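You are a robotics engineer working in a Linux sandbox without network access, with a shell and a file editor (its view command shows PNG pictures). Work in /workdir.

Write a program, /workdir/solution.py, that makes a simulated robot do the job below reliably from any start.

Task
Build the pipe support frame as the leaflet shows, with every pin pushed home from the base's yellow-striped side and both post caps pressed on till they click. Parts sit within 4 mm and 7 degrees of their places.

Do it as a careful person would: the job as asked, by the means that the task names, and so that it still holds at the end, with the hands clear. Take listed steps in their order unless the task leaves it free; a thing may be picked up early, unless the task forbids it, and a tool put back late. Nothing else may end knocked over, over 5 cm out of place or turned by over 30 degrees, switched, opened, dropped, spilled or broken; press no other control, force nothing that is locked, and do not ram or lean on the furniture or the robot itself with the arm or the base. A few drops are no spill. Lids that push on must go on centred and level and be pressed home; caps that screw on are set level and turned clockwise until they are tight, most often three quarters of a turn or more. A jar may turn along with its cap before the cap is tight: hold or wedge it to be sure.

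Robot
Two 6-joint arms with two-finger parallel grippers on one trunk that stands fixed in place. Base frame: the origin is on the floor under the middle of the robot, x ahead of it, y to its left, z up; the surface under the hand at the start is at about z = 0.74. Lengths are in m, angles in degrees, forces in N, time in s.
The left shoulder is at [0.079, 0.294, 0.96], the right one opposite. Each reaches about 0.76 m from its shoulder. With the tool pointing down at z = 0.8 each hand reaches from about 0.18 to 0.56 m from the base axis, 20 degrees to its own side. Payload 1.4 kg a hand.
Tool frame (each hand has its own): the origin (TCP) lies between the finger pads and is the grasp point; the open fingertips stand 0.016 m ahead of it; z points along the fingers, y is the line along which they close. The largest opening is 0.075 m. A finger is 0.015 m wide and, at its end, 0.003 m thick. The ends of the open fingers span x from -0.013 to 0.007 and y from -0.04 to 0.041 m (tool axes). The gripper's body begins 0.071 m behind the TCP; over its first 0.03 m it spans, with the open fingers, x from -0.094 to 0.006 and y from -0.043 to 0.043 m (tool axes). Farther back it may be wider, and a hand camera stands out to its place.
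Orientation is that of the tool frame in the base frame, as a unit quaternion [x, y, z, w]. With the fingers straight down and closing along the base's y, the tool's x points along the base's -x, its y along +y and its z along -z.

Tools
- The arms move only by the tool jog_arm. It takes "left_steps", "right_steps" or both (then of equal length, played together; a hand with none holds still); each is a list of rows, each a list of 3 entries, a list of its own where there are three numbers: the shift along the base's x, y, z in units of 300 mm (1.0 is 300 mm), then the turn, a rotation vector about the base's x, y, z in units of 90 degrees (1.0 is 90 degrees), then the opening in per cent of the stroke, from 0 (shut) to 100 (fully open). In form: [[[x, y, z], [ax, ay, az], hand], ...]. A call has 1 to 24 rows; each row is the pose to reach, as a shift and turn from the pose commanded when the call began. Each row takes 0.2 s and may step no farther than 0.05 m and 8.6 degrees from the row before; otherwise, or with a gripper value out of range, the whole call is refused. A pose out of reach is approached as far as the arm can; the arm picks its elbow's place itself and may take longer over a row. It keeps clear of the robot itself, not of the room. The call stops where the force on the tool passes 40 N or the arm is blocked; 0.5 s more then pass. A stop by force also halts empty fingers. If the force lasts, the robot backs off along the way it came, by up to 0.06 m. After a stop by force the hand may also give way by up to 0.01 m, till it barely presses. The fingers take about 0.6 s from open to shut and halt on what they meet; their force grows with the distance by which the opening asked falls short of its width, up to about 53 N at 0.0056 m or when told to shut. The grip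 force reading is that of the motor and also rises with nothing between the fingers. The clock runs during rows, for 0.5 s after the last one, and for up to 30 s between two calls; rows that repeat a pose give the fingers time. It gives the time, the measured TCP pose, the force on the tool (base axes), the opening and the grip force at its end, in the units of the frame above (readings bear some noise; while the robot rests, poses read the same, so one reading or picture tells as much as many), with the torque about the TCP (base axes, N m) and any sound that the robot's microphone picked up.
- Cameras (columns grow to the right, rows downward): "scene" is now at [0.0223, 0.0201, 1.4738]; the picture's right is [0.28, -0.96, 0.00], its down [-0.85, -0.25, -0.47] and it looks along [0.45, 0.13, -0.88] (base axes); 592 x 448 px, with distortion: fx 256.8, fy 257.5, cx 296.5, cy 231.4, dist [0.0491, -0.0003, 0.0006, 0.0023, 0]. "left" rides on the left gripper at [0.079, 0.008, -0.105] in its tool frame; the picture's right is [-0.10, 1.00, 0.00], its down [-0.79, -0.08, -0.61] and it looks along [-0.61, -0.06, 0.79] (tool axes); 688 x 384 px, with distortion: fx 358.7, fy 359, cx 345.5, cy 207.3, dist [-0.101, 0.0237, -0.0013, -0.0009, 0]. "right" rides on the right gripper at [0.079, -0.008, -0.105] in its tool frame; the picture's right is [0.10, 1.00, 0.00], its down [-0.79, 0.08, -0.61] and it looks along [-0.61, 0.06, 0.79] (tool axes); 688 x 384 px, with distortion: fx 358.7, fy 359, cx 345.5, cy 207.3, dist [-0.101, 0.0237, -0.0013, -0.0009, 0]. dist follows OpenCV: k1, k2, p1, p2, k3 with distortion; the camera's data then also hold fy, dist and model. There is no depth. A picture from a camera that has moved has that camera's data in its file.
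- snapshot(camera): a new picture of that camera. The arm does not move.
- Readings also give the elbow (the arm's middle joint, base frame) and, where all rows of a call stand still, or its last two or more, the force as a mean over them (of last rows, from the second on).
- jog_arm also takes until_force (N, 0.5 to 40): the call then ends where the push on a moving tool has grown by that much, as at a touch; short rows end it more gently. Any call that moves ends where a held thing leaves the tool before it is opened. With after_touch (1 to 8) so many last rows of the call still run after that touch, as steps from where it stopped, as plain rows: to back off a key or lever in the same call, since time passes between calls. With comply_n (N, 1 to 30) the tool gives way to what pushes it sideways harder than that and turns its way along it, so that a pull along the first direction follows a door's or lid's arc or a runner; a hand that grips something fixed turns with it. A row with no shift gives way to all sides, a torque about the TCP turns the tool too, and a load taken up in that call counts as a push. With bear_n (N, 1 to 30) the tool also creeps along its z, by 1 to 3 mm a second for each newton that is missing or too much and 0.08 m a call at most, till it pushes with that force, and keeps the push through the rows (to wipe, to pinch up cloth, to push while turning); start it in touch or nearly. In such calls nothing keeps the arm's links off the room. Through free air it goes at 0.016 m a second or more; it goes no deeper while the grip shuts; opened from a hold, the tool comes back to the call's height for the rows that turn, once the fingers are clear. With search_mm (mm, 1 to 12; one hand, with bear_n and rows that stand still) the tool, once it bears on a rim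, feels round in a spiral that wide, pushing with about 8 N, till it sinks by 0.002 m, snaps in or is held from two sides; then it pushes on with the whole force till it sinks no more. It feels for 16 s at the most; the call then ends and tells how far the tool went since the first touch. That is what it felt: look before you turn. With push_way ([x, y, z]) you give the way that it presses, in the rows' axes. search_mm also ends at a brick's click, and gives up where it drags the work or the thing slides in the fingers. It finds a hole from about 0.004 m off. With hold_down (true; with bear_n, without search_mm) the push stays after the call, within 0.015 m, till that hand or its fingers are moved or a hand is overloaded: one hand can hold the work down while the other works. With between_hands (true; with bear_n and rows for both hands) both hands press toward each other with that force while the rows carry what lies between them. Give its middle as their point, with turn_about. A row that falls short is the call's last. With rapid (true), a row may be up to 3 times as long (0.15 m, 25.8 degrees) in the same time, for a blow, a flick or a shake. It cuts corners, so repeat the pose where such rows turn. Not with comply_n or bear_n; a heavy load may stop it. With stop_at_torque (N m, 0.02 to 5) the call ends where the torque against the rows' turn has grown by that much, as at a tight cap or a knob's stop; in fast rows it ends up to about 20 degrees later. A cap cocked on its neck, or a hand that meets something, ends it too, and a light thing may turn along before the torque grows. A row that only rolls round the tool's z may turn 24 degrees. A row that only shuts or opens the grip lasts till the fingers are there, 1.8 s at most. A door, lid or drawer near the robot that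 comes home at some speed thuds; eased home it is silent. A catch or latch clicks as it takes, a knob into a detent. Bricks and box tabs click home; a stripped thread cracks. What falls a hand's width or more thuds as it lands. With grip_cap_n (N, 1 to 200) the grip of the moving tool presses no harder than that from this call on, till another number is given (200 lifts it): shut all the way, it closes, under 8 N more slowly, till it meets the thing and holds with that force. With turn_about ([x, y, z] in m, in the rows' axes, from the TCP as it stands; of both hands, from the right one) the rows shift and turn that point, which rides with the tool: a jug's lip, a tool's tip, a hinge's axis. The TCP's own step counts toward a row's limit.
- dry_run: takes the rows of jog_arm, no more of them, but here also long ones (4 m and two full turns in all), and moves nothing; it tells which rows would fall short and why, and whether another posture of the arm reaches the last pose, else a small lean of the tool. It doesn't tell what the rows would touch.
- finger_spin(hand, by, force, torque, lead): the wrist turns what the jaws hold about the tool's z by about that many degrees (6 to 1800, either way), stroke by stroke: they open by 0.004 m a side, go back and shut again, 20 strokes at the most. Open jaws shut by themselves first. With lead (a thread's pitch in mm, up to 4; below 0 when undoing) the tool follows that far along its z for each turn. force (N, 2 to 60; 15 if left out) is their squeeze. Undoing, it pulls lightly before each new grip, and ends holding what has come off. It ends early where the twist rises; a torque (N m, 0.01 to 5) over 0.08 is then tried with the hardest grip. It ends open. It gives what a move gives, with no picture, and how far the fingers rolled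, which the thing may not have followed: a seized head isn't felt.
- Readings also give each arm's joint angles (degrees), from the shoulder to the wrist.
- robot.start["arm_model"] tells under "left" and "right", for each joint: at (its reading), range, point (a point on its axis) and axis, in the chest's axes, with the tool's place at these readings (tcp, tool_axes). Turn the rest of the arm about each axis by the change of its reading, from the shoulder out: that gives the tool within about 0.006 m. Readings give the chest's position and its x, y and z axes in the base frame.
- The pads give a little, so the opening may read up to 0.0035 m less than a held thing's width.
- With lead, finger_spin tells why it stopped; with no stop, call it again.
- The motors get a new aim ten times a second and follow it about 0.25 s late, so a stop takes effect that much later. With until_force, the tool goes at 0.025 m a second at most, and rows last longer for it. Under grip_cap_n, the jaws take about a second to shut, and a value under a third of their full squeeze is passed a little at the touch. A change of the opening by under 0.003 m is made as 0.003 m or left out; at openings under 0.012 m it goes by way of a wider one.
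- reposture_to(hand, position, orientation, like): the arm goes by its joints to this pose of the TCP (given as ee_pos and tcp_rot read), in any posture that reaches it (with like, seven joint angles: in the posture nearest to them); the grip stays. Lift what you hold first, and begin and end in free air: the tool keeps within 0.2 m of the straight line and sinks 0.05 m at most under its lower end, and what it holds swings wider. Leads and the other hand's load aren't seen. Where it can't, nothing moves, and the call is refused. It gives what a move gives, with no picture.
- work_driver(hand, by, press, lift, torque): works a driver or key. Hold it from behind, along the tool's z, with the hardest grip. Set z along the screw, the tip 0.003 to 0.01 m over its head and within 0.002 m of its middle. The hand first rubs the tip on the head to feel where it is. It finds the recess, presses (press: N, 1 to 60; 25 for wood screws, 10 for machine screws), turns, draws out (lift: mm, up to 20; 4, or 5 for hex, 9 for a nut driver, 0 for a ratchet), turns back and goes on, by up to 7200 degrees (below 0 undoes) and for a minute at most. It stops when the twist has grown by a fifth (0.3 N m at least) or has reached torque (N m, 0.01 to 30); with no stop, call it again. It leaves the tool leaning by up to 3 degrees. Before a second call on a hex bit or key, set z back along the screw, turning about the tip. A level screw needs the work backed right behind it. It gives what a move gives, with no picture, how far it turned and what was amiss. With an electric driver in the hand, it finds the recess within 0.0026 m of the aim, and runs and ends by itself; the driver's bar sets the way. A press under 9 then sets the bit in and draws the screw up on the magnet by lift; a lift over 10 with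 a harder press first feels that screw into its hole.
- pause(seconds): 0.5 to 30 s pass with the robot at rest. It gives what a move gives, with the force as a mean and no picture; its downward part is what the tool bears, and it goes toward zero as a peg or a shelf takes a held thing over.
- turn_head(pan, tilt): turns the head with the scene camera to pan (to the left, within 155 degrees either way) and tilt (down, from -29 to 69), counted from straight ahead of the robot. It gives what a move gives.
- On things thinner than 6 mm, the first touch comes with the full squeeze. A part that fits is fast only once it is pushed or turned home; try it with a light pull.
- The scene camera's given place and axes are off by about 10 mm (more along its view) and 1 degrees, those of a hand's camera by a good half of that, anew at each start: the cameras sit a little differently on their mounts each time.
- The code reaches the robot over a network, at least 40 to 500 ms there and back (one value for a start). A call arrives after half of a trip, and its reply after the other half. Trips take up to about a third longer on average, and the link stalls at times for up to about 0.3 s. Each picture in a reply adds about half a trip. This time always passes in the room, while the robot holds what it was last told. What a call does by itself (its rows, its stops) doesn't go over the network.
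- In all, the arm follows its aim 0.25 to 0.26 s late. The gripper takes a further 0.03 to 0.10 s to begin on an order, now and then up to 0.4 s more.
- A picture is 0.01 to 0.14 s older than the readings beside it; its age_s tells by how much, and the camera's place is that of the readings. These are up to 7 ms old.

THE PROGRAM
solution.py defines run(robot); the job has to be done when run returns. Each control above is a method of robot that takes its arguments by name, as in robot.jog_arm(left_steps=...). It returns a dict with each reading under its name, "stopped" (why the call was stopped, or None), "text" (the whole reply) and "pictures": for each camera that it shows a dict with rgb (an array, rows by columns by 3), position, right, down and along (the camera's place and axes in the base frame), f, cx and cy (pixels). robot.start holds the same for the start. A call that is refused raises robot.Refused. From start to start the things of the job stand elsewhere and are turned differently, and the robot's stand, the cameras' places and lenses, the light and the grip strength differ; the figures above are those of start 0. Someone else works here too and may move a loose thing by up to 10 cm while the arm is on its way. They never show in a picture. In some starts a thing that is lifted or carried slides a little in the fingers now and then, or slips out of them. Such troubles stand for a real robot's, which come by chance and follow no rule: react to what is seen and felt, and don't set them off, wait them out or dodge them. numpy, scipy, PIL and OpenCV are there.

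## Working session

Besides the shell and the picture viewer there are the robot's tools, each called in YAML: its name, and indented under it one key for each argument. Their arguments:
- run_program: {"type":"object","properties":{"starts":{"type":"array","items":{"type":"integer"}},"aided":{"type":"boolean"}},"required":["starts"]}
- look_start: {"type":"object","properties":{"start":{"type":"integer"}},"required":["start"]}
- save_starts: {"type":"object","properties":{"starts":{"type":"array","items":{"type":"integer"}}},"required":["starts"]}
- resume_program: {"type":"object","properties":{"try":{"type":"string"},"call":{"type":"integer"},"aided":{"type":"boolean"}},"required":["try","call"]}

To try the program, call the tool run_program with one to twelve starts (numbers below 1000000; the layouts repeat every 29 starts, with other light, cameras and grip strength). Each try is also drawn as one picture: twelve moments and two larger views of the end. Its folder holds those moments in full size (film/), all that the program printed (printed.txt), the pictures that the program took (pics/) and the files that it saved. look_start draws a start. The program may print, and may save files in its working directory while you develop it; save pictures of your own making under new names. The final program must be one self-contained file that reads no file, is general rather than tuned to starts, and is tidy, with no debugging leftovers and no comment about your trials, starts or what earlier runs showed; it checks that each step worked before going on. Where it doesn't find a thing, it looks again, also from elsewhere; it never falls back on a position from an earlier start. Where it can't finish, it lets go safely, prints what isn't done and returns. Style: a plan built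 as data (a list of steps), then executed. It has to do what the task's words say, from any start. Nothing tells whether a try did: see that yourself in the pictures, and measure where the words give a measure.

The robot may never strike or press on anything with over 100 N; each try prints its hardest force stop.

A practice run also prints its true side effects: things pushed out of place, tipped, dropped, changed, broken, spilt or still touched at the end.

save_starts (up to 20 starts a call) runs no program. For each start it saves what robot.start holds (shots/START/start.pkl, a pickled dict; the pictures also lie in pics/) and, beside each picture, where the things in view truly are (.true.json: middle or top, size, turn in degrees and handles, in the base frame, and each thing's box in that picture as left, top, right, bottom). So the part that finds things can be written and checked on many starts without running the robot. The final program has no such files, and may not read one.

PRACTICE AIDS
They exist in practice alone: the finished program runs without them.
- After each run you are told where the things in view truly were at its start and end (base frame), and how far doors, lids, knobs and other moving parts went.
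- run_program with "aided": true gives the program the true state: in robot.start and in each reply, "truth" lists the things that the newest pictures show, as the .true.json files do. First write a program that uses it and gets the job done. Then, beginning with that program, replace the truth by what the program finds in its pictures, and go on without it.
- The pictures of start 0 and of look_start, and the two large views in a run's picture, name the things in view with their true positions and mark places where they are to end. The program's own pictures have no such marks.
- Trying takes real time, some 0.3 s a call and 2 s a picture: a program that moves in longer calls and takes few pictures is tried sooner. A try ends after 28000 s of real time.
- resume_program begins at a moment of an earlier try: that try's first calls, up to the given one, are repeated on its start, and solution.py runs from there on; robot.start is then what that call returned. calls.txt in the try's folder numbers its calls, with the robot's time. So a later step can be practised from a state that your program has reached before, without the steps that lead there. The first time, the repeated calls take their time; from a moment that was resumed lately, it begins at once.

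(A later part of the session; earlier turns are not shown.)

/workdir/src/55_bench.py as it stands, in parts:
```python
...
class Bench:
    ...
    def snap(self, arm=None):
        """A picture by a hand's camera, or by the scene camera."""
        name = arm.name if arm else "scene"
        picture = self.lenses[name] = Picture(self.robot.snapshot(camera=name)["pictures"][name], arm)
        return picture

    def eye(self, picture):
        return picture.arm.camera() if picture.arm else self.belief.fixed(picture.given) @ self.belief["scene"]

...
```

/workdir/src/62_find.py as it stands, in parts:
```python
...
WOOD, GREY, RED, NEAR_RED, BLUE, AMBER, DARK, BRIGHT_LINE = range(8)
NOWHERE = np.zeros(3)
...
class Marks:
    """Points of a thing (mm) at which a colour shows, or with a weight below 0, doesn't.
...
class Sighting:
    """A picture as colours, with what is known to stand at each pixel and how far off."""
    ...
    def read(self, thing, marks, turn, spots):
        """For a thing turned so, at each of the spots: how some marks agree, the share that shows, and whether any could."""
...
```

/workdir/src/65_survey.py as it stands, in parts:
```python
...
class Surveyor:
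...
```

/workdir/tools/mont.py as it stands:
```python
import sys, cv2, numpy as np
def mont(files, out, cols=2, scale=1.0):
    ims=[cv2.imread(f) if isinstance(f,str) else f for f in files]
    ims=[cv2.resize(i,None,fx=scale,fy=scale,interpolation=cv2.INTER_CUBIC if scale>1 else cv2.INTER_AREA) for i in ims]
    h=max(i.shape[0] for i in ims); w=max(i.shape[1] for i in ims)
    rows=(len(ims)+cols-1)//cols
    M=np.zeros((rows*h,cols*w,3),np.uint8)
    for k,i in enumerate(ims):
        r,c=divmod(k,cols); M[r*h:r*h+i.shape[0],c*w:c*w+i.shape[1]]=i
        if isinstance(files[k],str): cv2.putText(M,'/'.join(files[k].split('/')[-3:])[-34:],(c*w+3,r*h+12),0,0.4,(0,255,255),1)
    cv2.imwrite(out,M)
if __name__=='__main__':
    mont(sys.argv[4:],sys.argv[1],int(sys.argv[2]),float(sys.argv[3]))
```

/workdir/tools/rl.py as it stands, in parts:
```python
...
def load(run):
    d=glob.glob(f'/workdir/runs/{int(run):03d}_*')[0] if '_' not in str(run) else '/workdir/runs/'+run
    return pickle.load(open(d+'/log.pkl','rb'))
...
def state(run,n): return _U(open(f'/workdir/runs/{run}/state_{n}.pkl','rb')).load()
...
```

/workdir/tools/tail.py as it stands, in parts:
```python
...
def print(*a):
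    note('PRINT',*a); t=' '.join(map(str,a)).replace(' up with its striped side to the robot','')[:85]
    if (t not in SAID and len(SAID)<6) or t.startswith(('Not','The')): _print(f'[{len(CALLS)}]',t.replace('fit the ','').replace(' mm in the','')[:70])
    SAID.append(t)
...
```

```bash
cd /workdir; cat src/75_base.py; cat tools/tail.py tools/rl.py tools/n; ls runs | tail -30
```

```text
# ---------------------------------------------------------------- sliding the base into a good place

SOCKET_HOLDS = [(side, shift(side * POST_X * MM, 0, 0.046) @ tool_turn(turn, lean) @ pose(-PAD), ((lean - 10) / 40) ** 2)
                for side in (-1, 1) for turn in (0, 90, 180, 270) for lean in (-10, 10, 30, 45)]
SOCKET_OPENING = 2 * SOCKET_HALF + 20
FOOTPRINT = np.array([((-140, 140), (-55, 55), (0, 200))]) * MM
WORK_AREA = np.array([((-170, 170), (-120, 100), (0, 200))]) * MM


def flat_pose(x, y, yaw):
    return shift(x, y, TABLE) @ spin(EZ, yaw)


def flat_line(*corners):
    """Poses on the table through some corners (x, y, yaw), close together."""
    legs = [np.linspace(a, b, 2 + int(np.linalg.norm((b - a) / [0.012, 0.012, 6])))[1:]
            for a, b in zip(np.array(corners), np.array(corners[1:]))]
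    return np.array([flat_pose(*point) for point in np.vstack([corners[:1], *legs])])


def beads_of(arm, joints):
    """Balls that cover an arm and its hand at each posture: their middles and their radii."""
    frames = arm.frames(joints)
    hand = [(6, np.array([(x, y, z) for x in (-70, -15) for y in (-22, 22) for z in (-65,)] + [(-15, 0, -15)]) * MM, 0.036)]
    parts = [(joint, points[::2], radius) for joint, points, radius in arm.limbs] + hand
    middles = [points @ np.swapaxes(frames[:, joint, :3, :3], 1, 2) + frames[:, joint, None, :3, 3] for joint, points, _ in parts]
    return np.hstack(middles), np.hstack([[radius] * len(points) for _, points, radius in parts])


@dataclass
class Haul:
    """A stretch of the base's way, with each arm's hold in the base's axes."""
    path: np.ndarray
    holds: dict


class Mover:
    """Slides the heavy base over the table, one hand on each socket."""

    def __init__(self, bench, base):
        self.bench, self.base = bench, base

    def hauls(self, path):
        """Splits a way into the fewest stretches that the hands can do without a new grip, or gives None."""
        obstacles = self.bench.obstacles(but=[self.base, *(thing for thing in self.bench.things if thing.loose)])
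        tools = path @ np.array([hold for _, hold, _ in SOCKET_HOLDS])[:, None]
        sweeps = np.stack([tools, shift(z=0.035) @ tools], axis=2).reshape(-1, 2, 4, 4)
        left, right = self.bench.arms
        costs = [arm.rate(sweeps, obstacles, SOCKET_OPENING, 0.012, 0.03).reshape(tools.shape[:2]) for arm in (left, right)]
        balls = [[beads_of(arm, arm.solve(run)) if np.isfinite(cost).any() else None for run, cost in zip(tools, rated)]
                 for arm, rated in zip((left, right), costs)]
        pairs = {}
        for (i, a), (j, b) in itertools.product(enumerate(SOCKET_HOLDS), repeat=2):
            cost = costs[0][i] + costs[1][j] + a[2] + b[2]
            live = np.isfinite(cost)
            if a[0] != b[0] and live.any():
                (here, near), (there, far) = balls[0][i], balls[1][j]
                apart = (np.linalg.norm(here[live, :, None] - there[live, None], axis=3) - near[:, None] - far).min(axis=(1, 2))
                cost[live] += np.where(apart > 0.025, np.clip(2 - apart / 0.03, 0, None), np.inf)
                pairs[i, j] = cost
        best = {0: (0, [])}
        for start in range(len(path) - 1):
            for (i, j), cost in pairs.items() if start in best else ():
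                worst = np.maximum.accumulate(cost[start:])
                for end in start + 1 + np.flatnonzero(np.isfinite(worst[1:])):
                    total = best[start][0] + 5 + worst[end - start]
                    if total < best.get(end, (np.inf,))[0]:
                        haul = Haul(path[start:end + 1], {left: SOCKET_HOLDS[i][1], right: SOCKET_HOLDS[j][1]})
                        best[end] = total, best[start][1] + [haul]
        return best.get(len(path) - 1, (np.inf, None))

    def plan(self, goal):
        """The hauls that bring the base to goal (x, y, yaw), turning it on a free patch where need be."""
        place = self.bench.place(self.base)
        start = np.array([*place[:2, 3], heading(place)])
        least = min(0.012, self.bench.gap_to_fixtures(self.base, place) - 2 * MM)
        turn, ways = wrap(goal[2] - start[2]), []
        for yaw in start[2] + np.array([turn, turn - 360 * np.sign(turn)][:1 + (abs(turn) > 120)]):
            end = (*goal[:2], yaw)
            ways.append(flat_line(start, end))
            for x, y in itertools.product((0.34, 0.37, 0.4, 0.43), goal[1] + np.array([-0.06, -0.03, 0, 0.03, 0.06])):
                ways.append(flat_line(start, (x, y, start[2]), (x, y, yaw), end))
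        ways = [(len(path) / 8 + 2 * len(self.bench.loose_in([(step, FOOTPRINT) for step in path])), path) for path in ways
                if self.bench.gap_to_fixtures(self.base, path) > least]
        plans = []
        for cost, path in sorted(ways, key=lambda way: way[0]):
            more, hauls = self.hauls(path)
            if hauls:
                plans.append((cost + more, hauls))
            if len(plans) == 3:
                break
        if not plans:
            raise Setback("the hands can't bring the base into place")
        return min(plans, key=lambda plan: plan[0])[1]

    def swept(self, hauls):
        """The boxes that the base and the hands pass through."""
        bodies = [(step, FOOTPRINT) for haul in hauls for step in haul.path]
        for haul in hauls:
            for arm, hold in haul.holds.items():
                bodies += arm.swept(haul.path[::2] @ hold)
        return bodies

    def felt(self, haul):
        """The base's pose on the table, (x, y, yaw), as the hands that hold it tell."""
        own = np.array([apply(hold, PAD) for hold in haul.holds.values()])
        pads = np.array([apply(arm.tool, PAD) for arm in haul.holds])
        yaw = (np.arctan2(*(pads[1] - pads[0])[1::-1]) - np.arctan2(*(own[1] - own[0])[1::-1])) / DEG
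        return np.array([*pads.mean(axis=0)[:2], yaw])

    def lead(self, haul, path):
        self.bench.jog({arm: arm.solve(path @ hold) for arm, hold in haul.holds.items()}, touching=True)

    def haul(self, haul):
        """Grips both sockets, slides the base along a stretch, and lets go."""
        bench, base = self.bench, self.base
        for arm in bench.arms:
            arm.park()
        for arm, hold in haul.holds.items():
            arm.opening = STROKE
            arm.travel(shift(z=0.035) @ bench.place(base) @ hold)
            self.find_again(arm)
        for arm, hold in haul.holds.items():
            arm.opening = SOCKET_OPENING
            arm.retreat = shift(z=0.035) @ bench.place(base) @ hold
            arm.glide(arm.retreat)
            arm.settle(bench.place(base) @ hold, 1.5)
        for arm in haul.holds:
            arm.set_grip(0, touching=True)
            if abs(arm.width - 2 * SOCKET_HALF) > 5:
                raise Setback("the fingers miss the base's socket")
        path = haul.path.copy()
        fade = np.linspace(1, 0, len(path))[:, None] * step_between(path[0], bench.place(base))
        path = np.array([nudge(step, off) for step, off in zip(path, fade)])
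        try:
            self.lead(haul, np.array([step for a, b in zip(path, path[1:]) for step in line_between(a, b, 7, 3.1)]))
            aim = path[-1]
            for _ in range(4):
                miss = step_between(flat_pose(*self.felt(haul)), path[-1]) * [1, 1, 0, 0, 0, 1]
                if np.linalg.norm(miss[:3]) < 3 * MM and abs(miss[5]) < 1.5 * DEG:
                    break
                aim, before = nudge(aim, 0.8 * miss), aim
                self.lead(haul, line_between(before, aim, 4, 2))
        finally:
            place = flat_pose(*self.felt(haul))
            bench.put(base, None, place, spread((4, 4, 0.2), (0.05, 0.05, 2)))
            self.lead(haul, np.array([place] * 3))
            for arm in haul.holds:
                arm.set_grip(SOCKET_OPENING)
                arm.glide(shift(z=0.035) @ arm.tool)
                arm.retreat = None
        for arm in haul.holds:
            arm.set_grip(STROKE)
            bench.look(arm, base, NUDGED / 9)

    def find_again(self, arm):
        before = self.bench.place(self.base)
        if not self.bench.look(arm, self.base, NUDGED / 4) or gap(before, self.bench.place(self.base))[0] > 0.02:
            self.base.credit = 0
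            raise Setback("the base isn't where it was")


# ---- development only
import pickle, time, traceback, zlib
np.set_printoptions(precision=2, suppress=True, linewidth=200)
KIND={'frame base':'base','frame post':'post','frame crossbar':'bar','frame pin':'pin','pipe cradle':'cradle','post cap':'cap'}
CALLS=[]; NOTES=[]; FITS=[]; BENCH=[]; EYES={}
def note(*a): NOTES.append(f'[{len(CALLS)}] '+' '.join(str(x) for x in a))
class Logged:
    def __init__(s,robot): s.robot=robot; s.start=robot.start; s.Refused=robot.Refused
    def __getattr__(s,name):
        def call(**kw):
            r=getattr(s.robot,name)(**kw); CALLS.append((name,kw,r))
            extra=[l for l in r['text'].split('\n') if any(w in l for w in ('heard','stopped','reach','thud','left the'))and not l.startswith('stops so far')]
            if extra: note('!!',extra)
            if name=='snapshot' and 'truth' in r and BENCH: compare(r['truth'])
            return r
        return call
def true_pose(t):
    k=KIND[t['name']]; h={'pin':0,'base':.0285,'post':.095,'bar':.015,'cradle':.015,'cap':.0115}[k]
    P=pose(t['centre'])@spin(EZ,t['yaw'])
    if k=='pin': return P@spin(EZ,90)@spin(EY,t['tilt']-90)
    return P@spin(EX,t['tilt'])@shift(z=-h)
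MID={'pin':0,'base':.0285,'post':.095,'bar':.015,'cradle':.015,'cap':.0115}
LAST={}
def compare(T):
    b=BENCH[0]
    for arm in b.arms:
        if arm.load:
            P=b.place(arm.load)@shift(z=MID[arm.load.kind]); c=[t for t in T if KIND.get(t['name'])==arm.load.kind]
            if c:
                t=min(c,key=lambda t:np.linalg.norm(t['centre']-P[:3,3]))
                ax=P[:3,0 if arm.load.kind=='pin' else 2]
                note('     truth-belief',arm.load.kind,((t['centre']-P[:3,3])/MM).round(0),'tilt',t['tilt'],round(np.degrees(np.arccos(ax[2])),1),'yaw',t['yaw'],round(heading(P)-90*(arm.load.kind=='pin'),1))
def mmdeg(s): return np.r_[s[:3]/MM,s[3:]/DEG].round(1)
_match=Bench.match
def match(self,picture,thing,slack=0):
    eye=self.eye(picture); prior=(eye.inverse()@self.guess(thing)).mean
    f=_match(self,picture,thing,slack); EYES[picture.call]=eye.mean
    if f.points>=12:
        FITS.append(dict(call=picture.call,kind=thing.kind,prior=prior,place=f.place,support=f.support,points=f.points,surprise=f.surprise,wide=np.ndim(slack)>0,held=isinstance(thing.parent,Arm),eye=picture.arm and picture.arm.name,blockers=[(p,[x.corners for x in so],m) for p,so,m in picture.blockers]))
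        if not np.ndim(slack): note('   fit',picture.call+1,picture.arm and picture.arm.name,thing.kind,'held' if isinstance(thing.parent,Arm) else '',f'n{f.points} sup {f.support:.2f} sur {f.surprise:.1f}',mmdeg(step_between(prior,f.place)))
    return f
Bench.match=match
_snap=Bench.snap
def snap(self,arm=None):
    p=_snap(self,arm); p.call=len(CALLS)-1; return p
Bench.snap=snap
_follow=Bench.follow
def follow(self,pictures,thing,slack):
    a=self.belief.means[thing]; m=_follow(self,pictures,thing,slack)
    if m: note('  MOVED',thing.kind,mmdeg(step_between(a,self.belief.means[thing])))
    return m
Bench.follow=follow
def traced(cls,name,show=lambda *a:'',after=None):
    old=getattr(cls,name)
    def new(self,*a,**k):
        if show: note(name,show(self,*a))
        r=old(self,*a,**k)
        if after: note(' ',name,'->',after(self,r,*a))
        return r
    setattr(cls,name,new)
xyz=lambda g:g[:3,3].round(3).tolist()
traced(Arm,'travel',lambda s,g,*a:f'{s.name} {xyz(g)}')
traced(Arm,'probe',None,lambda s,r,g,w,*a:f'short {r/MM:.1f} side {(np.cross((g-s.tool)[:3,3],w)/MM).round(1)}')
traced(Arm,'lean',None,lambda s,r,t,p,f:f'{np.linalg.norm(f):.0f} N read {r[s.name+"_wrist_force"]} off {mmdeg(step_between(t,s.tool))}')
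traced(Handler,'take',lambda s,g:f'{g.arm.name} {g.part.kind} cost {g.cost:.1f} hold {g.hold} {(GRIPS[g.part.kind].holds[g.hold]@pose(PAD))[:3,3]*1000} lean {np.degrees(np.arccos(-GRIPS[g.part.kind].holds[g.hold][2,2])):.0f} twin {g.twin} cant {g.cant} way {g.way}')
traced(Handler,'set_down',lambda s,a,p:f'{a.load.kind} {xyz(p)}')
traced(Builder,'mount',lambda s,sl:'======== '+sl.name)
traced(Builder,'inspect',None,lambda s,r,sl:f'{sl.name} {np.round(r,1)}')
traced(Builder,'doubts_at_mouth',None,lambda s,r,*a:np.round(np.array(r)/MM,2))
traced(Builder,'ease',None,lambda s,r,p:f'{xyz(p)} {heading(p):.0f} {r:.1f}')
traced(Mover,'haul',lambda s,h:f'======== {xyz(h.path[0])} {heading(h.path[0]):.0f} to {xyz(h.path[-1])} {heading(h.path[-1]):.0f}',lambda s,r,h:f'{xyz(s.bench.place(s.base))} {heading(s.bench.place(s.base)):.1f}')
traced(Mover,'felt',None,lambda s,r,h:r.round(3).tolist())
_print=print
SAID=[]
def print(*a):
    note('PRINT',*a); t=' '.join(map(str,a)).replace(' up with its striped side to the robot','')[:85]
    if (t not in SAID and len(SAID)<6) or t.startswith(('Not','The')): _print(f'[{len(CALLS)}]',t.replace('fit the ','').replace(' mm in the','')[:70])
    SAID.append(t)
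_init=Bench.__init__
def init(self,robot): _init(self,robot); BENCH.append(self)
Bench.__init__=init
def dump():
    for n,k,r in CALLS:
        for p in r.get('pictures',{}).values():
            if n!='snapshot': p.pop('rgb',None)
    pickle.dump(dict(calls=CALLS,fits=FITS,eyes=EYES),open('log.pkl','wb')); open('notes.txt','w').write('\n'.join(NOTES)+'\n')
_run=run
def run(robot):
    t0=time.process_time()
    try: _run(Logged(robot))
    except Exception: note(traceback.format_exc()); _print(traceback.format_exc()[-600:])
    finally: _print('cpu',round(time.process_time()-t0),'calls',len(CALLS)); dump()
BUILDER=[]; DUMPS=[0]
_binit=Builder.__init__
def binit(self,*a): _binit(self,*a); BUILDER.append(self)
Builder.__init__=binit
class _P(pickle.Pickler):
    def persistent_id(s,o):
        if isinstance(o,Shape): return ([k for k,v in SHAPES.items() if v is o]+[None])[0] and 'S:'+[k for k,v in SHAPES.items() if v is o][0]
        if isinstance(o,Logged): return 'robot'
        if isinstance(o,type) and o.__name__ in globals() and globals()[o.__name__] is o and o.__module__==Arm.__module__: return 'C:'+o.__name__
        if type(o).__name__=='function' and o.__name__=='<lambda>': return 'lambda'
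_sinit=Setback.__init__
def sinit(self,*a):
    Exception.__init__(self,*a)
    if DUMPS[0]<8 and BUILDER:
        import sys
        DUMPS[0]+=1; loc={k:v for k,v in sys._getframe(1).f_locals.items() if not callable(v)}
        try: _P(open(f'state_{len(CALLS)}.pkl','wb')).dump((BUILDER[0],loc))
        except Exception as e: note('dump failed',e)
Setback.__init__=sinit
import sys,pickle,glob,numpy as np
sys.path.insert(0,'/workdir/tools')
from dev import *
np.set_printoptions(precision=1,suppress=True,linewidth=200)
def load(run):
    d=glob.glob(f'/workdir/runs/{int(run):03d}_*')[0] if '_' not in str(run) else '/workdir/runs/'+run
    return pickle.load(open(d+'/log.pkl','rb'))
def rd(r,n): return pose(r[n+'_ee_pos'],Rotation.from_quat(r[n+'_tcp_rot']).as_matrix())
import dev
class _U(pickle.Unpickler):
    def persistent_load(s,i):
        if i.startswith('S:'): return SHAPES[i[2:]]
        if i.startswith('C:'): return getattr(dev,i[2:])
        return (lambda p:np.ones(p.shape[:-1],bool)) if i=='lambda' else None
def state(run,n): return _U(open(f'/workdir/runs/{run}/state_{n}.pkl','rb')).load()
def plan_view(bench,extra=(),pts=(),name='a'):
    S=900; im=np.full((int(.85*S),int(1.5*S),3),255,np.uint8); px=lambda p:np.c_[(.75-p[:,1])*S,(.9-p[:,0])*S].astype(np.int32)
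    def dr(bodies,col,t=1):
        for P,bulk in bodies:
            for b in bulk: cv2.polylines(im,[cv2.convexHull(px(apply(P,list(itertools.product(*b)))))],True,col,t)
    dr(extra,(200,200,255)); dr([(np.eye(4),ROOM[:1])]+bench.keep_out,(150,150,150)); dr(bench.bodies(bench.things),(0,0,0),2)
    for p in pts: cv2.circle(im,tuple(px(np.array([p]))[0].tolist()),3,(0,160,0),-1)
    cv2.imwrite(f'/workdir/view/{name}.png',cv2.resize(im,None,fx=.7,fy=.7,interpolation=cv2.INTER_AREA))
def fresh(b):
    for a in b.bench.arms: a.parking=shift(0.16,0.5*a.side,1.0)@tool_turn(60*a.side,10)
    return b
#!/bin/bash
# tools/n RUNDIR from to [all]
if [ -z "$4" ]; then grep -v "   fit " /workdir/runs/$1/notes.txt; else cat /workdir/runs/$1/notes.txt; fi | awk -F'[][]' -v a=$2 -v b=$3 '($2>=a && $2<=b)' | cut -c1-170
015_start73
016_start102
016_start61
016_start63
016_start64
016_start66
016_start70
017_start87
017_start94
017_start96
017_start98
018_start101
018_start116
018_start123
018_start125
018_start131
018_start97
019_start117
019_start118
019_start119
019_start120
019_start145
019_start160
020_start150
020_start151
020_start153
020_start174
020_start177
020_start189
021_start174
```

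```bash
cd /workdir; tools/n 020_start177 0 150 | head -120; cat tools/svlog.py
```

```text
[6]   search 6 rack new FOUND c1 [0.344, 0.22, 0.74] y0 t0 n853 sup 0.75 sur 1 col 1.00 sh 1.00 ok | [0.344, -0.384, 0.74] y3 t0 n858 sup 0.74 sur 4 col 1.00 sh 1.00 ok
[6]   search 6 rack new FOUND c1 [0.344, -0.384, 0.74] y-3 t0 n858 sup 0.75 sur 3 col 1.00 sh 1.00 ok | [0.348, -0.384, 0.74] y3 t0 n857 sup 0.75 sur 6 col 1.00 sh 1.00 o
[6]   search 6 pin new FOUND c0 [0.339, -0.433, 0.763] y-1 t0 n227 sup 0.84 sur 0 col 1.00 sh 1.00 ok | [0.34, -0.381, 0.763] y-1 t0 n213 sup 0.83 sur 1 col 1.00 sh 1.00 
[6]   search 6 pin new FOUND c0 [0.339, -0.382, 0.763] y-1 t0 n213 sup 0.83 sur 1 col 1.00 sh 1.00 ok | [0.342, 0.275, 0.763] y-1 t0 n223 sup 0.83 sur 0 col 0.99 sh 1.00 
[6]   search 6 pin new FOUND c0 [0.342, 0.275, 0.763] y-1 t0 n223 sup 0.84 sur 0 col 0.99 sh 1.00 ok | [0.339, -0.331, 0.763] y-1 t0 n227 sup 0.82 sur 1 col 0.99 sh 1.00 
[6]   search 6 pin new FOUND c0 [0.339, -0.33, 0.763] y-1 t0 n227 sup 0.83 sur 1 col 0.99 sh 1.00 ok | [0.34, 0.171, 0.763] y-1 t0 n213 sup 0.82 sur 1 col 0.97 sh 1.00 ok
[6]   search 6 pin new FOUND c0 [0.339, 0.171, 0.763] y-1 t0 n213 sup 0.82 sur 1 col 0.97 sh 1.00 ok | [0.34, 0.223, 0.763] y-1 t0 n212 sup 0.82 sur 1 col 0.98 sh 1.00 ok
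[6]   search 6 pin new FOUND c0 [0.34, 0.224, 0.763] y-0 t0 n208 sup 0.82 sur 1 col 0.98 sh 1.00 ok
[6]   search 6 leaflet new FOUND c1 [0.584, -0.08, 0.74] y-6 t20 n240 sup 0.81 sur 7 col 0.74 sh 1.00 ok | [0.576, -0.088, 0.74] y-3 t20 n240 sup 0.81 sur 7 col 0.74 sh 1
[6]   search 6 base new FOUND c0 [0.408, -0.072, 0.74] y180 t0 n323 sup 0.84 sur 4 col 0.85 sh 1.00 ok | [0.408, -0.072, 0.74] y-175 t0 n324 sup 0.83 sur 3 col 0.85 sh 1.
[6]   search 6 post new FOUND c0 [0.504, -0.404, 0.74] y52 t0 n267 sup 0.82 sur 2 col 0.83 sh 1.00 ok | [0.5, -0.408, 0.74] y26 t0 n267 sup 0.82 sur 4 col 0.82 sh 1.00 ok
[6]   search 6 post new FOUND c0 [0.412, 0.108, 0.74] y39 t0 n336 sup 0.71 sur 4 col 0.49 sh 1.00 ok | [0.416, 0.1, 0.74] y13 t0 n274 sup 0.73 sur 9 col 0.46 sh 1.00 ok
[6]   search 6 bar new FOUND c0 [0.212, -0.328, 0.74] y88 t0 n396 sup 0.83 sur 4 col 1.00 sh 0.88 ok | [0.216, -0.328, 0.74] y92 t0 n396 sup 0.83 sur 6 col 1.00 sh 0.88 o
[6]   search 6 bar new FOUND c0 [0.224, 0.236, 0.74] y80 t0 n365 sup 0.78 sur 9 col 0.97 sh 0.89 ok | [0.22, 0.236, 0.74] y76 t0 n362 sup 0.78 sur 10 col 0.97 sh 0.89 ok
[6]   search 6 holder new FOUND c0 [0.472, 0.164, 0.74] y3 t0 n126 sup 0.72 sur 11 col 0.66 sh 0.67 ok | [0.484, 0.168, 0.74] y3 t0 n125 sup 0.72 sur 24 col 0.64 sh 0.67 
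[6]   search 6 holder new FOUND c0 [0.464, -0.312, 0.74] y0 t0 n203 sup 0.60 sur 5 col 0.51 sh 1.00 ok | [0.476, -0.304, 0.74] y3 t0 n203 sup 0.59 sur 7 col 0.53 sh 1.00 
[6]   search 6 cradle new FOUND c0 [0.572, 0.388, 0.74] y45 t0 n174 sup 0.84 sur 3 col 1.00 sh 1.00 ok | [0.564, 0.38, 0.74] y30 t0 n174 sup 0.83 sur 10 col 1.00 sh 1.00 
[6]   search 6 cap new FOUND c0 [0.608, 0.204, 0.74] y0 t0 n119 sup 0.96 sur 5 col 0.78 sh 1.00 ok | [0.608, 0.208, 0.74] y30 t0 n119 sup 0.96 sur 0 col 0.73 sh 1.00 ok
[6]   search 6 cap new FOUND c0 [0.52, -0.168, 0.74] y45 t0 n141 sup 0.93 sur 2 col 0.74 sh 1.00 ok | [0.52, -0.172, 0.74] y15 t0 n153 sup 0.93 sur 3 col 0.69 sh 1.00 ok
[6] travel left [0.312, 0.038, 0.941]
[11] travel left [0.392, -0.077, 0.979]
[13] travel left [0.295, 0.403, 0.9]
[18] travel left [0.438, 0.019, 0.895]
[22] travel left [0.341, 0.225, 0.921]
[26] travel left [0.269, -0.07, 0.941]
[30] travel left [0.16, 0.5, 1.0]
[34] travel right [0.313, -0.17, 0.942]
[36] travel right [0.363, 0.008, 0.963]
[38] travel right [0.209, -0.495, 0.894]
[41] travel right [0.485, -0.161, 0.935]
[45] travel right [0.295, -0.291, 0.89]
[48] travel right [0.312, -0.255, 0.842]
[51] peer_at pin [0.342, -0.322, 0.763]
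[51] travel right [0.329, -0.325, 0.899]
[54]   search 54 pin old FOUND c1 [0.342, -0.425, 0.763] y-0 t0 n196 sup 0.72 sur 1 col 0.98 sh 1.00 ok
[54]   search 54 pin old FOUND c1 [0.342, -0.373, 0.763] y-0 t0 n195 sup 0.74 sur 1 col 0.92 sh 1.00 ok
[54]   search 54 pin old FOUND c1 [0.342, -0.321, 0.763] y-0 t0 n197 sup 0.73 sur 1 col 1.00 sh 1.00 ok
[54]   search 54 holder old none [0.444, -0.3, 0.74] y0 t0 n185 sup 0.32 sur 7 col 0.18 sh 0.96 no
[54]   review holder [0.471, -0.307, 0.74] 0 -> -1 [0.29 0.96]
[54]   search 54 cap old FOUND c1 [0.516, -0.168, 0.74] y30 t0 n89 sup 0.83 sur 2 col 0.84 sh 0.90 ok | [0.52, -0.16, 0.74] y15 t0 n89 sup 0.84 sur 4 col 0.84 sh 0.90 ok
[54] peer_at bar [0.213, -0.318, 0.74]
[54] travel right [0.206, -0.33, 0.95]
[56]   search 56 bar old FOUND c1 [0.216, -0.32, 0.74] y88 t0 n354 sup 0.84 sur 8 col 0.65 sh 0.89 ok | [0.22, -0.336, 0.74] y88 t0 n302 sup 0.83 sur 46 col 0.65 sh 0.89 
[56] peer_at holder [0.471, -0.306, 0.74]
[56] travel right [0.34, -0.245, 0.882]
[59]   search 59 holder old FOUND c1 [0.476, -0.312, 0.74] y-3 t0 n204 sup 0.69 sur 4 col 0.63 sh 1.00 ok | [0.476, -0.3, 0.74] y0 t0 n204 sup 0.69 sur 8 col 0.63 sh 1.00
[59] peer_at base [0.397, -0.062, 0.74]
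[59] travel right [0.406, -0.095, 0.889]
[61]   search 61 base old FOUND c1 [0.4, -0.064, 0.74] y180 t0 n487 sup 0.76 sur 1 col 0.89 sh 0.90 ok | [0.4, -0.056, 0.74] y-175 t0 n487 sup 0.76 sur 1 col 0.89 sh 0.90
[61] peer_at post [0.414, 0.114, 0.74]
[61] travel right [0.16, -0.5, 1.0]
[63] travel left [0.374, 0.285, 0.93]
[66]   search 66 pin old FOUND c1 [0.342, 0.177, 0.763] y0 t0 n101 sup 0.69 sur 9 col 1.00 sh 0.92 ok
[66]   search 66 post old FOUND c1 [0.412, 0.108, 0.74] y52 t0 n417 sup 0.70 sur 5 col 0.88 sh 0.99 ok | [0.404, 0.108, 0.74] y26 t0 n417 sup 0.70 sur 6 col 0.88 sh 0.99 
[66]   search 66 holder old FOUND c1 [0.472, 0.16, 0.74] y-3 t0 n138 sup 0.66 sur 4 col 0.68 sh 0.83 ok | [0.46, 0.164, 0.74] y3 t0 n138 sup 0.67 sur 20 col 0.69 sh 0.83 
[66] peer_at pin [0.341, 0.283, 0.763]
[66] travel left [0.31, 0.263, 0.901]
[68]   search 68 pin old FOUND c1 [0.338, 0.282, 0.763] y0 t0 n221 sup 0.75 sur 2 col 0.98 sh 1.00 ok
[68]   search 68 pin old FOUND c1 [0.338, 0.23, 0.763] y0 t0 n222 sup 0.77 sur 3 col 0.97 sh 1.00 ok
[68]   search 68 cradle old FOUND c1 [0.556, 0.384, 0.74] y45 t0 n195 sup 0.72 sur 2 col 1.00 sh 0.72 ok | [0.556, 0.384, 0.74] y75 t0 n195 sup 0.72 sur 7 col 1.00 sh 0.7
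[68] peer_at bar [0.211, 0.236, 0.74]
[68] travel left [0.216, 0.234, 0.897]
[70]   search 70 bar old FOUND c1 [0.216, 0.236, 0.74] y80 t0 n300 sup 0.65 sur 6 col 0.99 sh 0.92 ok | [0.208, 0.236, 0.74] y76 t0 n299 sup 0.70 sur 4 col 0.84 sh 0.86 o
[70] peer_at cap [0.599, 0.209, 0.74]
[70] travel left [0.438, 0.28, 0.847]
[72]   search 72 cap old FOUND c1 [0.604, 0.208, 0.74] y30 t0 n164 sup 0.66 sur 2 col 0.62 sh 1.00 ok | [0.604, 0.204, 0.74] y60 t0 n164 sup 0.67 sur 7 col 0.62 sh 1.00 o
[72] peer_at post [0.503, -0.398, 0.74]
[72] travel left [0.16, 0.5, 1.0]
[73] travel right [0.43, -0.476, 1.0]
[75]   search 75 post old FOUND c1 [0.492, -0.396, 0.74] y39 t0 n267 sup 0.83 sur 3 col 0.89 sh 0.88 ok | [0.492, -0.4, 0.74] y65 t0 n267 sup 0.83 sur 9 col 0.89 sh 0.88 
[75] peer_at cap [0.792, 0.3, 0.74]
[75] travel right [0.16, -0.5, 1.0]
[76] travel left [0.624, 0.353, 0.847]
[80] peer_at cap [0.612, 0.3, 0.74]
[80] travel left [0.569, 0.386, 0.855]
[82] peer_at cap [0.432, 0.3, 0.74]
[82] travel left [0.386, 0.384, 0.855]
[84] peer_at cap [0.252, 0.3, 0.74]
[84] travel left [0.263, 0.329, 0.89]
[86] peer_at cap [0.792, 0.08, 0.74]
[86] travel left [0.675, 0.212, 0.847]
[88] peer_at cap [0.612, 0.08, 0.74]
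[88] travel left [0.575, 0.252, 0.847]
[90] peer_at cap [0.432, 0.08, 0.74]
[90] travel left [0.16, 0.5, 1.0]
[93] travel right [0.448, -0.093, 0.841]
[97]   search 97 cradle new none [0.168, 0.356, 0.74] y120 t0 n67 sup 0.50 sur 1 col 0.91 sh 0.17 no | [0.163, 0.26, 0.76] y60 t90 n86 sup 0.41 sur 6 col 0.78 sh 0.42 no
[97] peer_at cap [0.252, 0.08, 0.74]
[97] travel right [0.28, -0.022, 0.916]
[99] peer_at cap [0.612, -0.14, 0.74]
[99] travel right [0.519, -0.089, 0.916]
[101] peer_at cap [0.432, -0.14, 0.74]
[101] travel right [0.409, -0.084, 0.938]
[103] peer_at cap [0.252, -0.14, 0.74]
[103] travel right [0.293, -0.193, 0.87]
[106] peer_at cap [0.432, -0.36, 0.74]
[106] travel right [0.381, -0.267, 0.916]
[109] peer_at cap [0.252, -0.36, 0.74]
[109] travel right [0.2, -0.268, 0.916]
[111] peer_at cap [0.252, -0.58, 0.74]
[111] travel right [0.186, -0.569, 0.87]
[115] survey ['MISS cradle [0.63, -0.38, 0.76]', 'cradle:1']
[115]   ease -> [0.445, -0.103, 0.74] -82 3.6
[115] take left post cost 0.5 hold 15 [  0.   0. 168.] lean 20 twin 3 cant 0 way 0
[115] travel right [0.16, -0.5, 1.0]
[116] travel left [0.391, 0.126, 0.961]
[130]      truth-belief post [ 2.  1. -2.] tilt 1 0.9 yaw -54.0 -53.5
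[130] set_down post [0.31, 0.1, 0.74]
[130] travel left [0.308, 0.098, 0.933]
[132]      truth-belief post [ 4.  3. -2.] tilt 0 0.6 yaw 45.0 44.8
[138]   probe -> short 0.8 side [ 0.7  0.7 -0. ]
[142] take right cap cost 1.3 hold 14 [ 0.  0. 18.] lean 10 twin 3 cant 0 way 0
[142] travel left [0.16, 0.5, 1.0]
[143] travel right [0.506, -0.157, 0.812]
# dev: trace of the survey; report against the truth when aided
_rate=Sighting.rate; RATED=[0,0]
def rate(self,thing,place):
    r=_rate(self,thing,place); RATED[:]=r; return r
Sighting.rate=rate
_fit=fit; LASTFIT=[None]
def fit(*a,**k):
    LASTFIT[0]=_fit(*a,**k); return LASTFIT[0]
_appraise=Surveyor.appraise; TRIED=[]
def appraise(self,s,thing,lie,place):
    r=_appraise(self,s,thing,lie,place); f=LASTFIT[0]
    TRIED.append((f.worth+.5*RATED[0]+.3*RATED[1],f'{xyz(place)} y{heading(place):.0f} t{np.degrees(np.arccos(place[2,2].clip(-1,1))):.0f} n{f.points} sup {f.support:.2f} sur {f.surprise:.0f} col {RATED[0]:.2f} sh {RATED[1]:.2f} {"ok" if r else "no"}'))
    return r
Surveyor.appraise=appraise
_search=Surveyor.search
def search(self,s,thing):
    TRIED.clear(); old=thing in self.bench.things; r=_search(self,s,thing)
    if r or old or TRIED: note('  search',s.picture.call+1,thing.kind,'old' if old else 'new','FOUND c%d'%thing.credit if r else 'none',' | '.join(t for _,t in sorted(TRIED,reverse=True)[:2]))
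    return r
Surveyor.search=search
_review=Surveyor.review
def review(self,s,thing):
    c=thing.credit; P=self.bench.place(thing); _review(self,s,thing)
    if thing.credit<c: note('  review',thing.kind,xyz(P),c,'->',thing.credit,np.round(_rate(s,thing,P),2))
Surveyor.review=review
traced(Surveyor,'peer_at',lambda s,sh,p:f'{[k for k,v in SHAPES.items() if v is sh][0]} {xyz(p)}')
def report(bench):
    T=[]
    for n,k,r in CALLS[::-1]:
        for t in r.get('truth',[]):
            if t['name'] in KIND and not any(u['name']==t['name'] and np.linalg.norm(np.subtract(u['centre'],t['centre']))<.015 for u in T): T.append(t)
    if not T: return
    out=[]; used=set(); mid=lambda th:apply(bench.place(th),EZ*MID[th.kind])
    off=np.median([min((t['centre']-mid(th) for t in T if KIND[t['name']]==th.kind),key=np.linalg.norm,default=np.zeros(3)) for th in bench.things if th.kind in MID],axis=0)
    for th in bench.things:
        if th.kind in MID:
            P=bench.place(th); c=mid(th)+off; d,i=min([(np.linalg.norm(t['centre']-c),i) for i,t in enumerate(T) if KIND[t['name']]==th.kind],default=(9,0))
            if d>.03: out.append(f'FALSE {th.kind} {c.round(2).tolist()}'); continue
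            used.add(i); per={'base':360,'post':90,'bar':180,'cradle':180,'cap':90,'pin':360}[th.kind]
            dy=wrap(heading(P)-90*(th.kind=='pin')-T[i]['yaw'],per); tilt=np.degrees(np.arccos(P[2,0 if th.kind=='pin' else 2].clip(-1,1)))
            if d>.006 or abs(dy)>4 or abs(tilt-T[i]['tilt'])>4: out.append(f'{th.kind} d{d/MM:.0f} y{dy:.0f} t{tilt:.0f}/{T[i]["tilt"]}')
    out+=[f'MISS {KIND[t["name"]]} {np.round(t["centre"],2).tolist()}' for i,t in enumerate(T) if i not in used]
    out+=[f'{k}:{len(bench.of_kind(k))}' for k in COUNTS if len(bench.of_kind(k))!=COUNTS[k]]+([f'unsure {u}'] if 0<len(u:=[t.kind for t in bench.things if t.credit<1])<6 else [])
    R=[bench.place(t)[:2,3] for t in bench.of_kind('rack')]
    out+=[f'FALSE holder {xyz(bench.place(h))}' for h in bench.of_kind('holder') if min(np.linalg.norm(np.abs(bench.place(h)[:2,3]-r)-[.13,.066]) for r in R)>.006]
    _print('survey',(off/MM).round(0),sum(n=='snapshot' for n,_,_ in CALLS),'pics','; '.join(out)); note('survey',out)
```

```bash
cd /workdir; ls runs/020_start177/ runs/020_start177/pics | head -20; cat tools/rp.py; cat tools/dev.py | head -40; cat > /tmp/a.py <<'E'
from rl import *
L=load('020_start177')
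print([ (i,c[0]) for i,c in enumerate(L['calls'][:8])])
p=L['calls'][5][2]['pictures']['scene']
cv2.imwrite('view/a.png',cv2.resize(p['rgb'][...,::-1],None,fx=1.6,fy=1.6))
import glob
b=state('020_start177',sorted(int(x.split('_')[-1][:-4]) for x in glob.glob('runs/020_start177/state_*'))[0])[0]
np.set_printoptions(precision=3)
print(b.bench.table_edges)
E
PYTHONPATH=tools tools/py /tmp/a.py
```

```text
runs/020_start177/:
calls.txt
film
film.png
log.pkl
notes.txt
pics
printed.txt
solution.py
state_1037.pkl
state_1078.pkl
state_1118.pkl
state_1157.pkl
state_587.pkl
state_998.pkl

runs/020_start177/pics:
000_left.json
000_left.png
000_right.json
# replays the survey on the logged pictures of runs: rp.py RUN,RUN [-v kinds]; appraisals go to /tmp/app_RUN.pkl
import sys,glob,pickle,time
for _f in sorted(glob.glob('/workdir/src/[0-8]*.py'))+['/workdir/tools/tail.py','/workdir/tools/svlog.py']: exec(compile(open(_f).read(),_f,'exec'))
class Fake:
    def turn_head(s,**k): pass
    def snapshot(s,camera): CALLS.append(('snapshot',{},s.r)); return s.r
def replay(run,verbose=(),limit=30):
    L=pickle.load(open(f'/workdir/runs/{run}/log.pkl','rb'))['calls']; CALLS.clear(); NOTES.clear(); BENCH.clear(); FITS.clear()
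    shots=[]; last=None
    for n,k,r in L:
        if 'left_ee_pos' in r:
            last=r
            if min(r['left_width'],r['right_width'])<.05: break
        if n=='snapshot': shots.append((k['camera'],last,r))
    scenes=[s for s in shots[:4] if s[0]=='scene']; hands=[s for s in shots if s[0]!='scene'][:limit]
    F=Fake(); F.start,F.r=scenes[-1][1:]; F.start=dict(F.start,pictures=dict.fromkeys(('left','right'),hands[0][2]['pictures'][hands[0][0]] if hands else F.r['pictures']['scene'])); bench=Bench(F); sv=Surveyor(bench); APP=[]
    for a in bench.arms: a.parking=a.tool
    inner=Surveyor.appraise
    def ap(s,thing,lie,place):
        r=inner(sv,s,thing,lie,place); f=LASTFIT[0]; _rate_=_rate(s,thing,s.camera@f.place)
        APP.append(dict(run=run,pic=len(CALLS),kind=thing.kind,hand=bool(s.picture.arm),lie=([i for i,l in enumerate(LIES[thing.kind]) if l is lie]+[-1])[0],place=s.camera@f.place,dist=np.linalg.norm(f.place[:3,3]),sup=f.support,n=f.points,sur=f.surprise,col=_rate_[0],share=_rate_[1],ok=bool(r),lead=s.lead(thing,s.camera@f.place) if lie.two_ways else 0))
        return r
    sv.appraise=ap; t0=time.time()
    try: sv.first_look()
    except Setback as e: _print(run,e)
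    first=[(t.kind,t.credit) for t in bench.things]
    _print(run,'scene',end=' '); report(bench)
    for i,(cam,rd,r) in enumerate(hands):
        arm=bench.arms[cam=='right']; F.r=r
        for a in bench.arms: a.take_in(rd)
        p=bench.snap(arm)
        if i<12:
            HP=[p] if i%6==0 else HP+[p]
            if i%6==5: bench.measure_hand(arm,HP)
            target=bench.of_kind('base')[0] if i%6 not in(2,4) else max(bench.of_kind('rack'),key=lambda t:arm.side*bench.place(t)[1,3])
            if bench.measure(p,target):
                for t in bench.things:
                    if t is not target and t.kind in LANDMARKS: bench.measure(p,t)
        if i>=12 or i%6>=4:
            for t in bench.things:
                if i>=12 and t.credit>0 and t.kind!='leaflet': bench.measure(p,t)
            sv.scan(Sighting(bench,p),[k for k in ORDER if k!='leaflet'])
    _print(f'   end {time.time()-t0:.0f}s',end=' '); report(bench)
    T=[t for _,_,r in shots for t in r.get('truth',[]) if t['name'] in KIND]
    for a in APP:
        if a['kind'] in MID: a['d']=min(np.linalg.norm(t['centre']-apply(a['place'],EZ*MID[a['kind']])) for t in T if KIND[t['name']]==a['kind'])
    pickle.dump(APP,open(f'/tmp/app_{run}.pkl','wb')); open(f'/tmp/notes_{run}.txt','w').write('\n'.join(NOTES))
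    for l in NOTES:
        if ('search' in l or 'review' in l) and any(' '+k+' ' in l for k in verbose): _print(l[:200])
if __name__=='__main__':
    for run in sys.argv[1].split(','): replay(run,sys.argv[2:])
import glob,sys,os
sys.path.insert(0,'/workdir/tools')
import lg, kin
from mont import mont
for _f in sorted(glob.glob('/workdir/src/[0-8]*.py')): exec(compile(open(_f).read(),_f,'exec'))
np.set_printoptions(precision=2,suppress=True,linewidth=170)
def tpose(t):
    z={'frame pin':t['centre'][2]}.get(t['name'],t['foot_top_z'][0])
    return pose((*t['centre'][:2],z),EZ*t['yaw']*DEG)
def draw(pic,items,scale=3,crop=True,pad=25,size=None,flip=True):
    im=cv2.resize(pic.rgb[:,:,::-1],None,fx=scale,fy=scale,interpolation=cv2.INTER_CUBIC)
    im=(255*(im/255.)**0.8).astype(np.uint8); allp=[]
    for k,(shape,place) in enumerate(items):
        o=Outline(pic,shape,place); allp.append(o.pixels)
        for p in o.pixels: cv2.circle(im,tuple(int(round(v)) for v in ((p+.5)*scale-.5)*8),8 if scale>=2 else 4,[(0,255,0),(255,0,255),(0,255,255),(255,255,0)][k%4],-1,cv2.LINE_AA,3)
    A=np.vstack(allp) if allp else []
    if crop and len(A):
        lo=np.maximum(A.min(0)-pad,0)*scale; hi=(A.max(0)+pad)*scale
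        im=im[int(lo[1]):int(hi[1]),int(lo[0]):int(hi[0])]
    if size: 
        s=min(size[0]/im.shape[1],size[1]/im.shape[0]); im=cv2.resize(im,None,fx=s,fy=s,interpolation=cv2.INTER_AREA)
    return im[::-1,::-1].copy() if flip else im
def mmdeg(s): return np.r_[s[:3]/MM,s[3:]/DEG]Traceback (most recent call last):
  File "/tmp/a.py", line 1, in <module>
    from rl import *
  File "/workdir/tools/rl.py", line 3, in <module>
    from dev import *
  File "/workdir/tools/dev.py", line 3, in <module>
    import lg, kin
  File "/workdir/tools/lg.py", line 1, in <module>
    import pickle,sys,cv2,glob
ModuleNotFoundError: No module named 'cv2'
```

View /workdir/view/a.png

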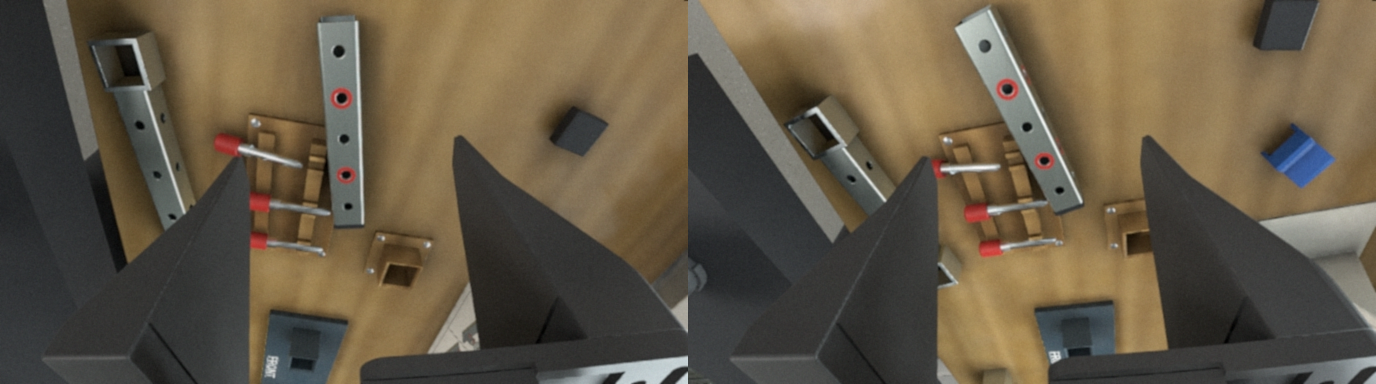

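```bash
cd /workdir; cat tools/py; sed -i '1i import sys; sys.path.insert(0,"/workdir/tools")' /tmp/a.py; tools/py /tmp/a.py
```

```text
#!/bin/bash
export OMP_NUM_THREADS=1 OPENBLAS_NUM_THREADS=1 PYTHONPATH=/workdir/tools:$PYTHONPATH
exec python3 "$@"
[(0, 'jog_arm'), (1, 'jog_arm'), (2, 'jog_arm'), (3, 'jog_arm'), (4, 'turn_head'), (5, 'snapshot'), (6, 'jog_arm'), (7, 'jog_arm')]
[[ 0.     1.    -0.796]
 [ 0.851 -0.525 -0.641]
 [-1.     0.     0.196]
 [ 1.    -0.    -0.844]
 [ 1.     0.019 -0.853]
 [ 0.995  0.1   -0.902]
 [-0.928 -0.371 -0.014]
 [-0.707 -0.707 -0.243]
 [-0.    -1.    -0.552]
 [-0.707  0.707 -0.305]
 [-0.832  0.555 -0.161]
 [-0.922  0.388 -0.024]
 [-0.91   0.414 -0.042]
 [ 0.928  0.371 -1.05 ]
 [ 0.976  0.217 -0.969]
 [ 0.077 -0.997 -0.576]
 [ 0.447 -0.894 -0.671]
 [ 0.164 -0.986 -0.604]
 [ 0.     1.    -0.414]]
```

View /workdir/view/a.png

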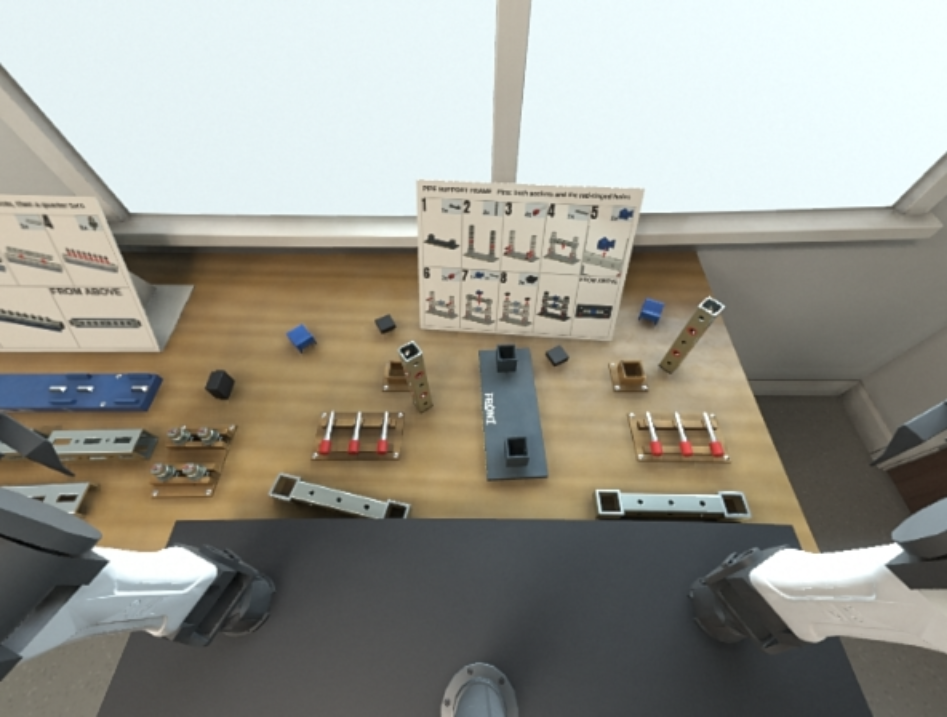

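```bash
cd /workdir; cat > /tmp/a.py <<'E'
from rl import *
import glob
ims=[]
for run in ['020_start177','020_start150','020_start174','019_start145','018_start101','018_start97']:
    L=load(run); C=L['calls']
    i=[k for k,c in enumerate(C) if c[0]=='snapshot'][0]
    class F:
        start=dict(C[i-1][2]); 
        def snapshot(s,camera): return C[i][2]
    p=C[i][2]['pictures']['scene']
    F.start['pictures']={'left':p,'right':p}
    b=Bench(F()); sv=Surveyor(b); s=Sighting(b,b.snap())
    w=s.read(None, Marks(WOOD, 1, [NOWHERE]), np.eye(4), sv.grid.reshape(-1, 3))[0].reshape(sv.grid.shape[:2])
    o=cv2.morphologyEx((w>0.5).astype(np.uint8), cv2.MORPH_OPEN, np.ones((5, 5)))
    ims.append(np.hstack([(w*127+128).clip(0,255).astype(np.uint8),o*255])[::-1,::-1])
cv2.imwrite('view/a.png',np.vstack(ims))
E
tools/py /tmp/a.py
```

```text
(no output)
```

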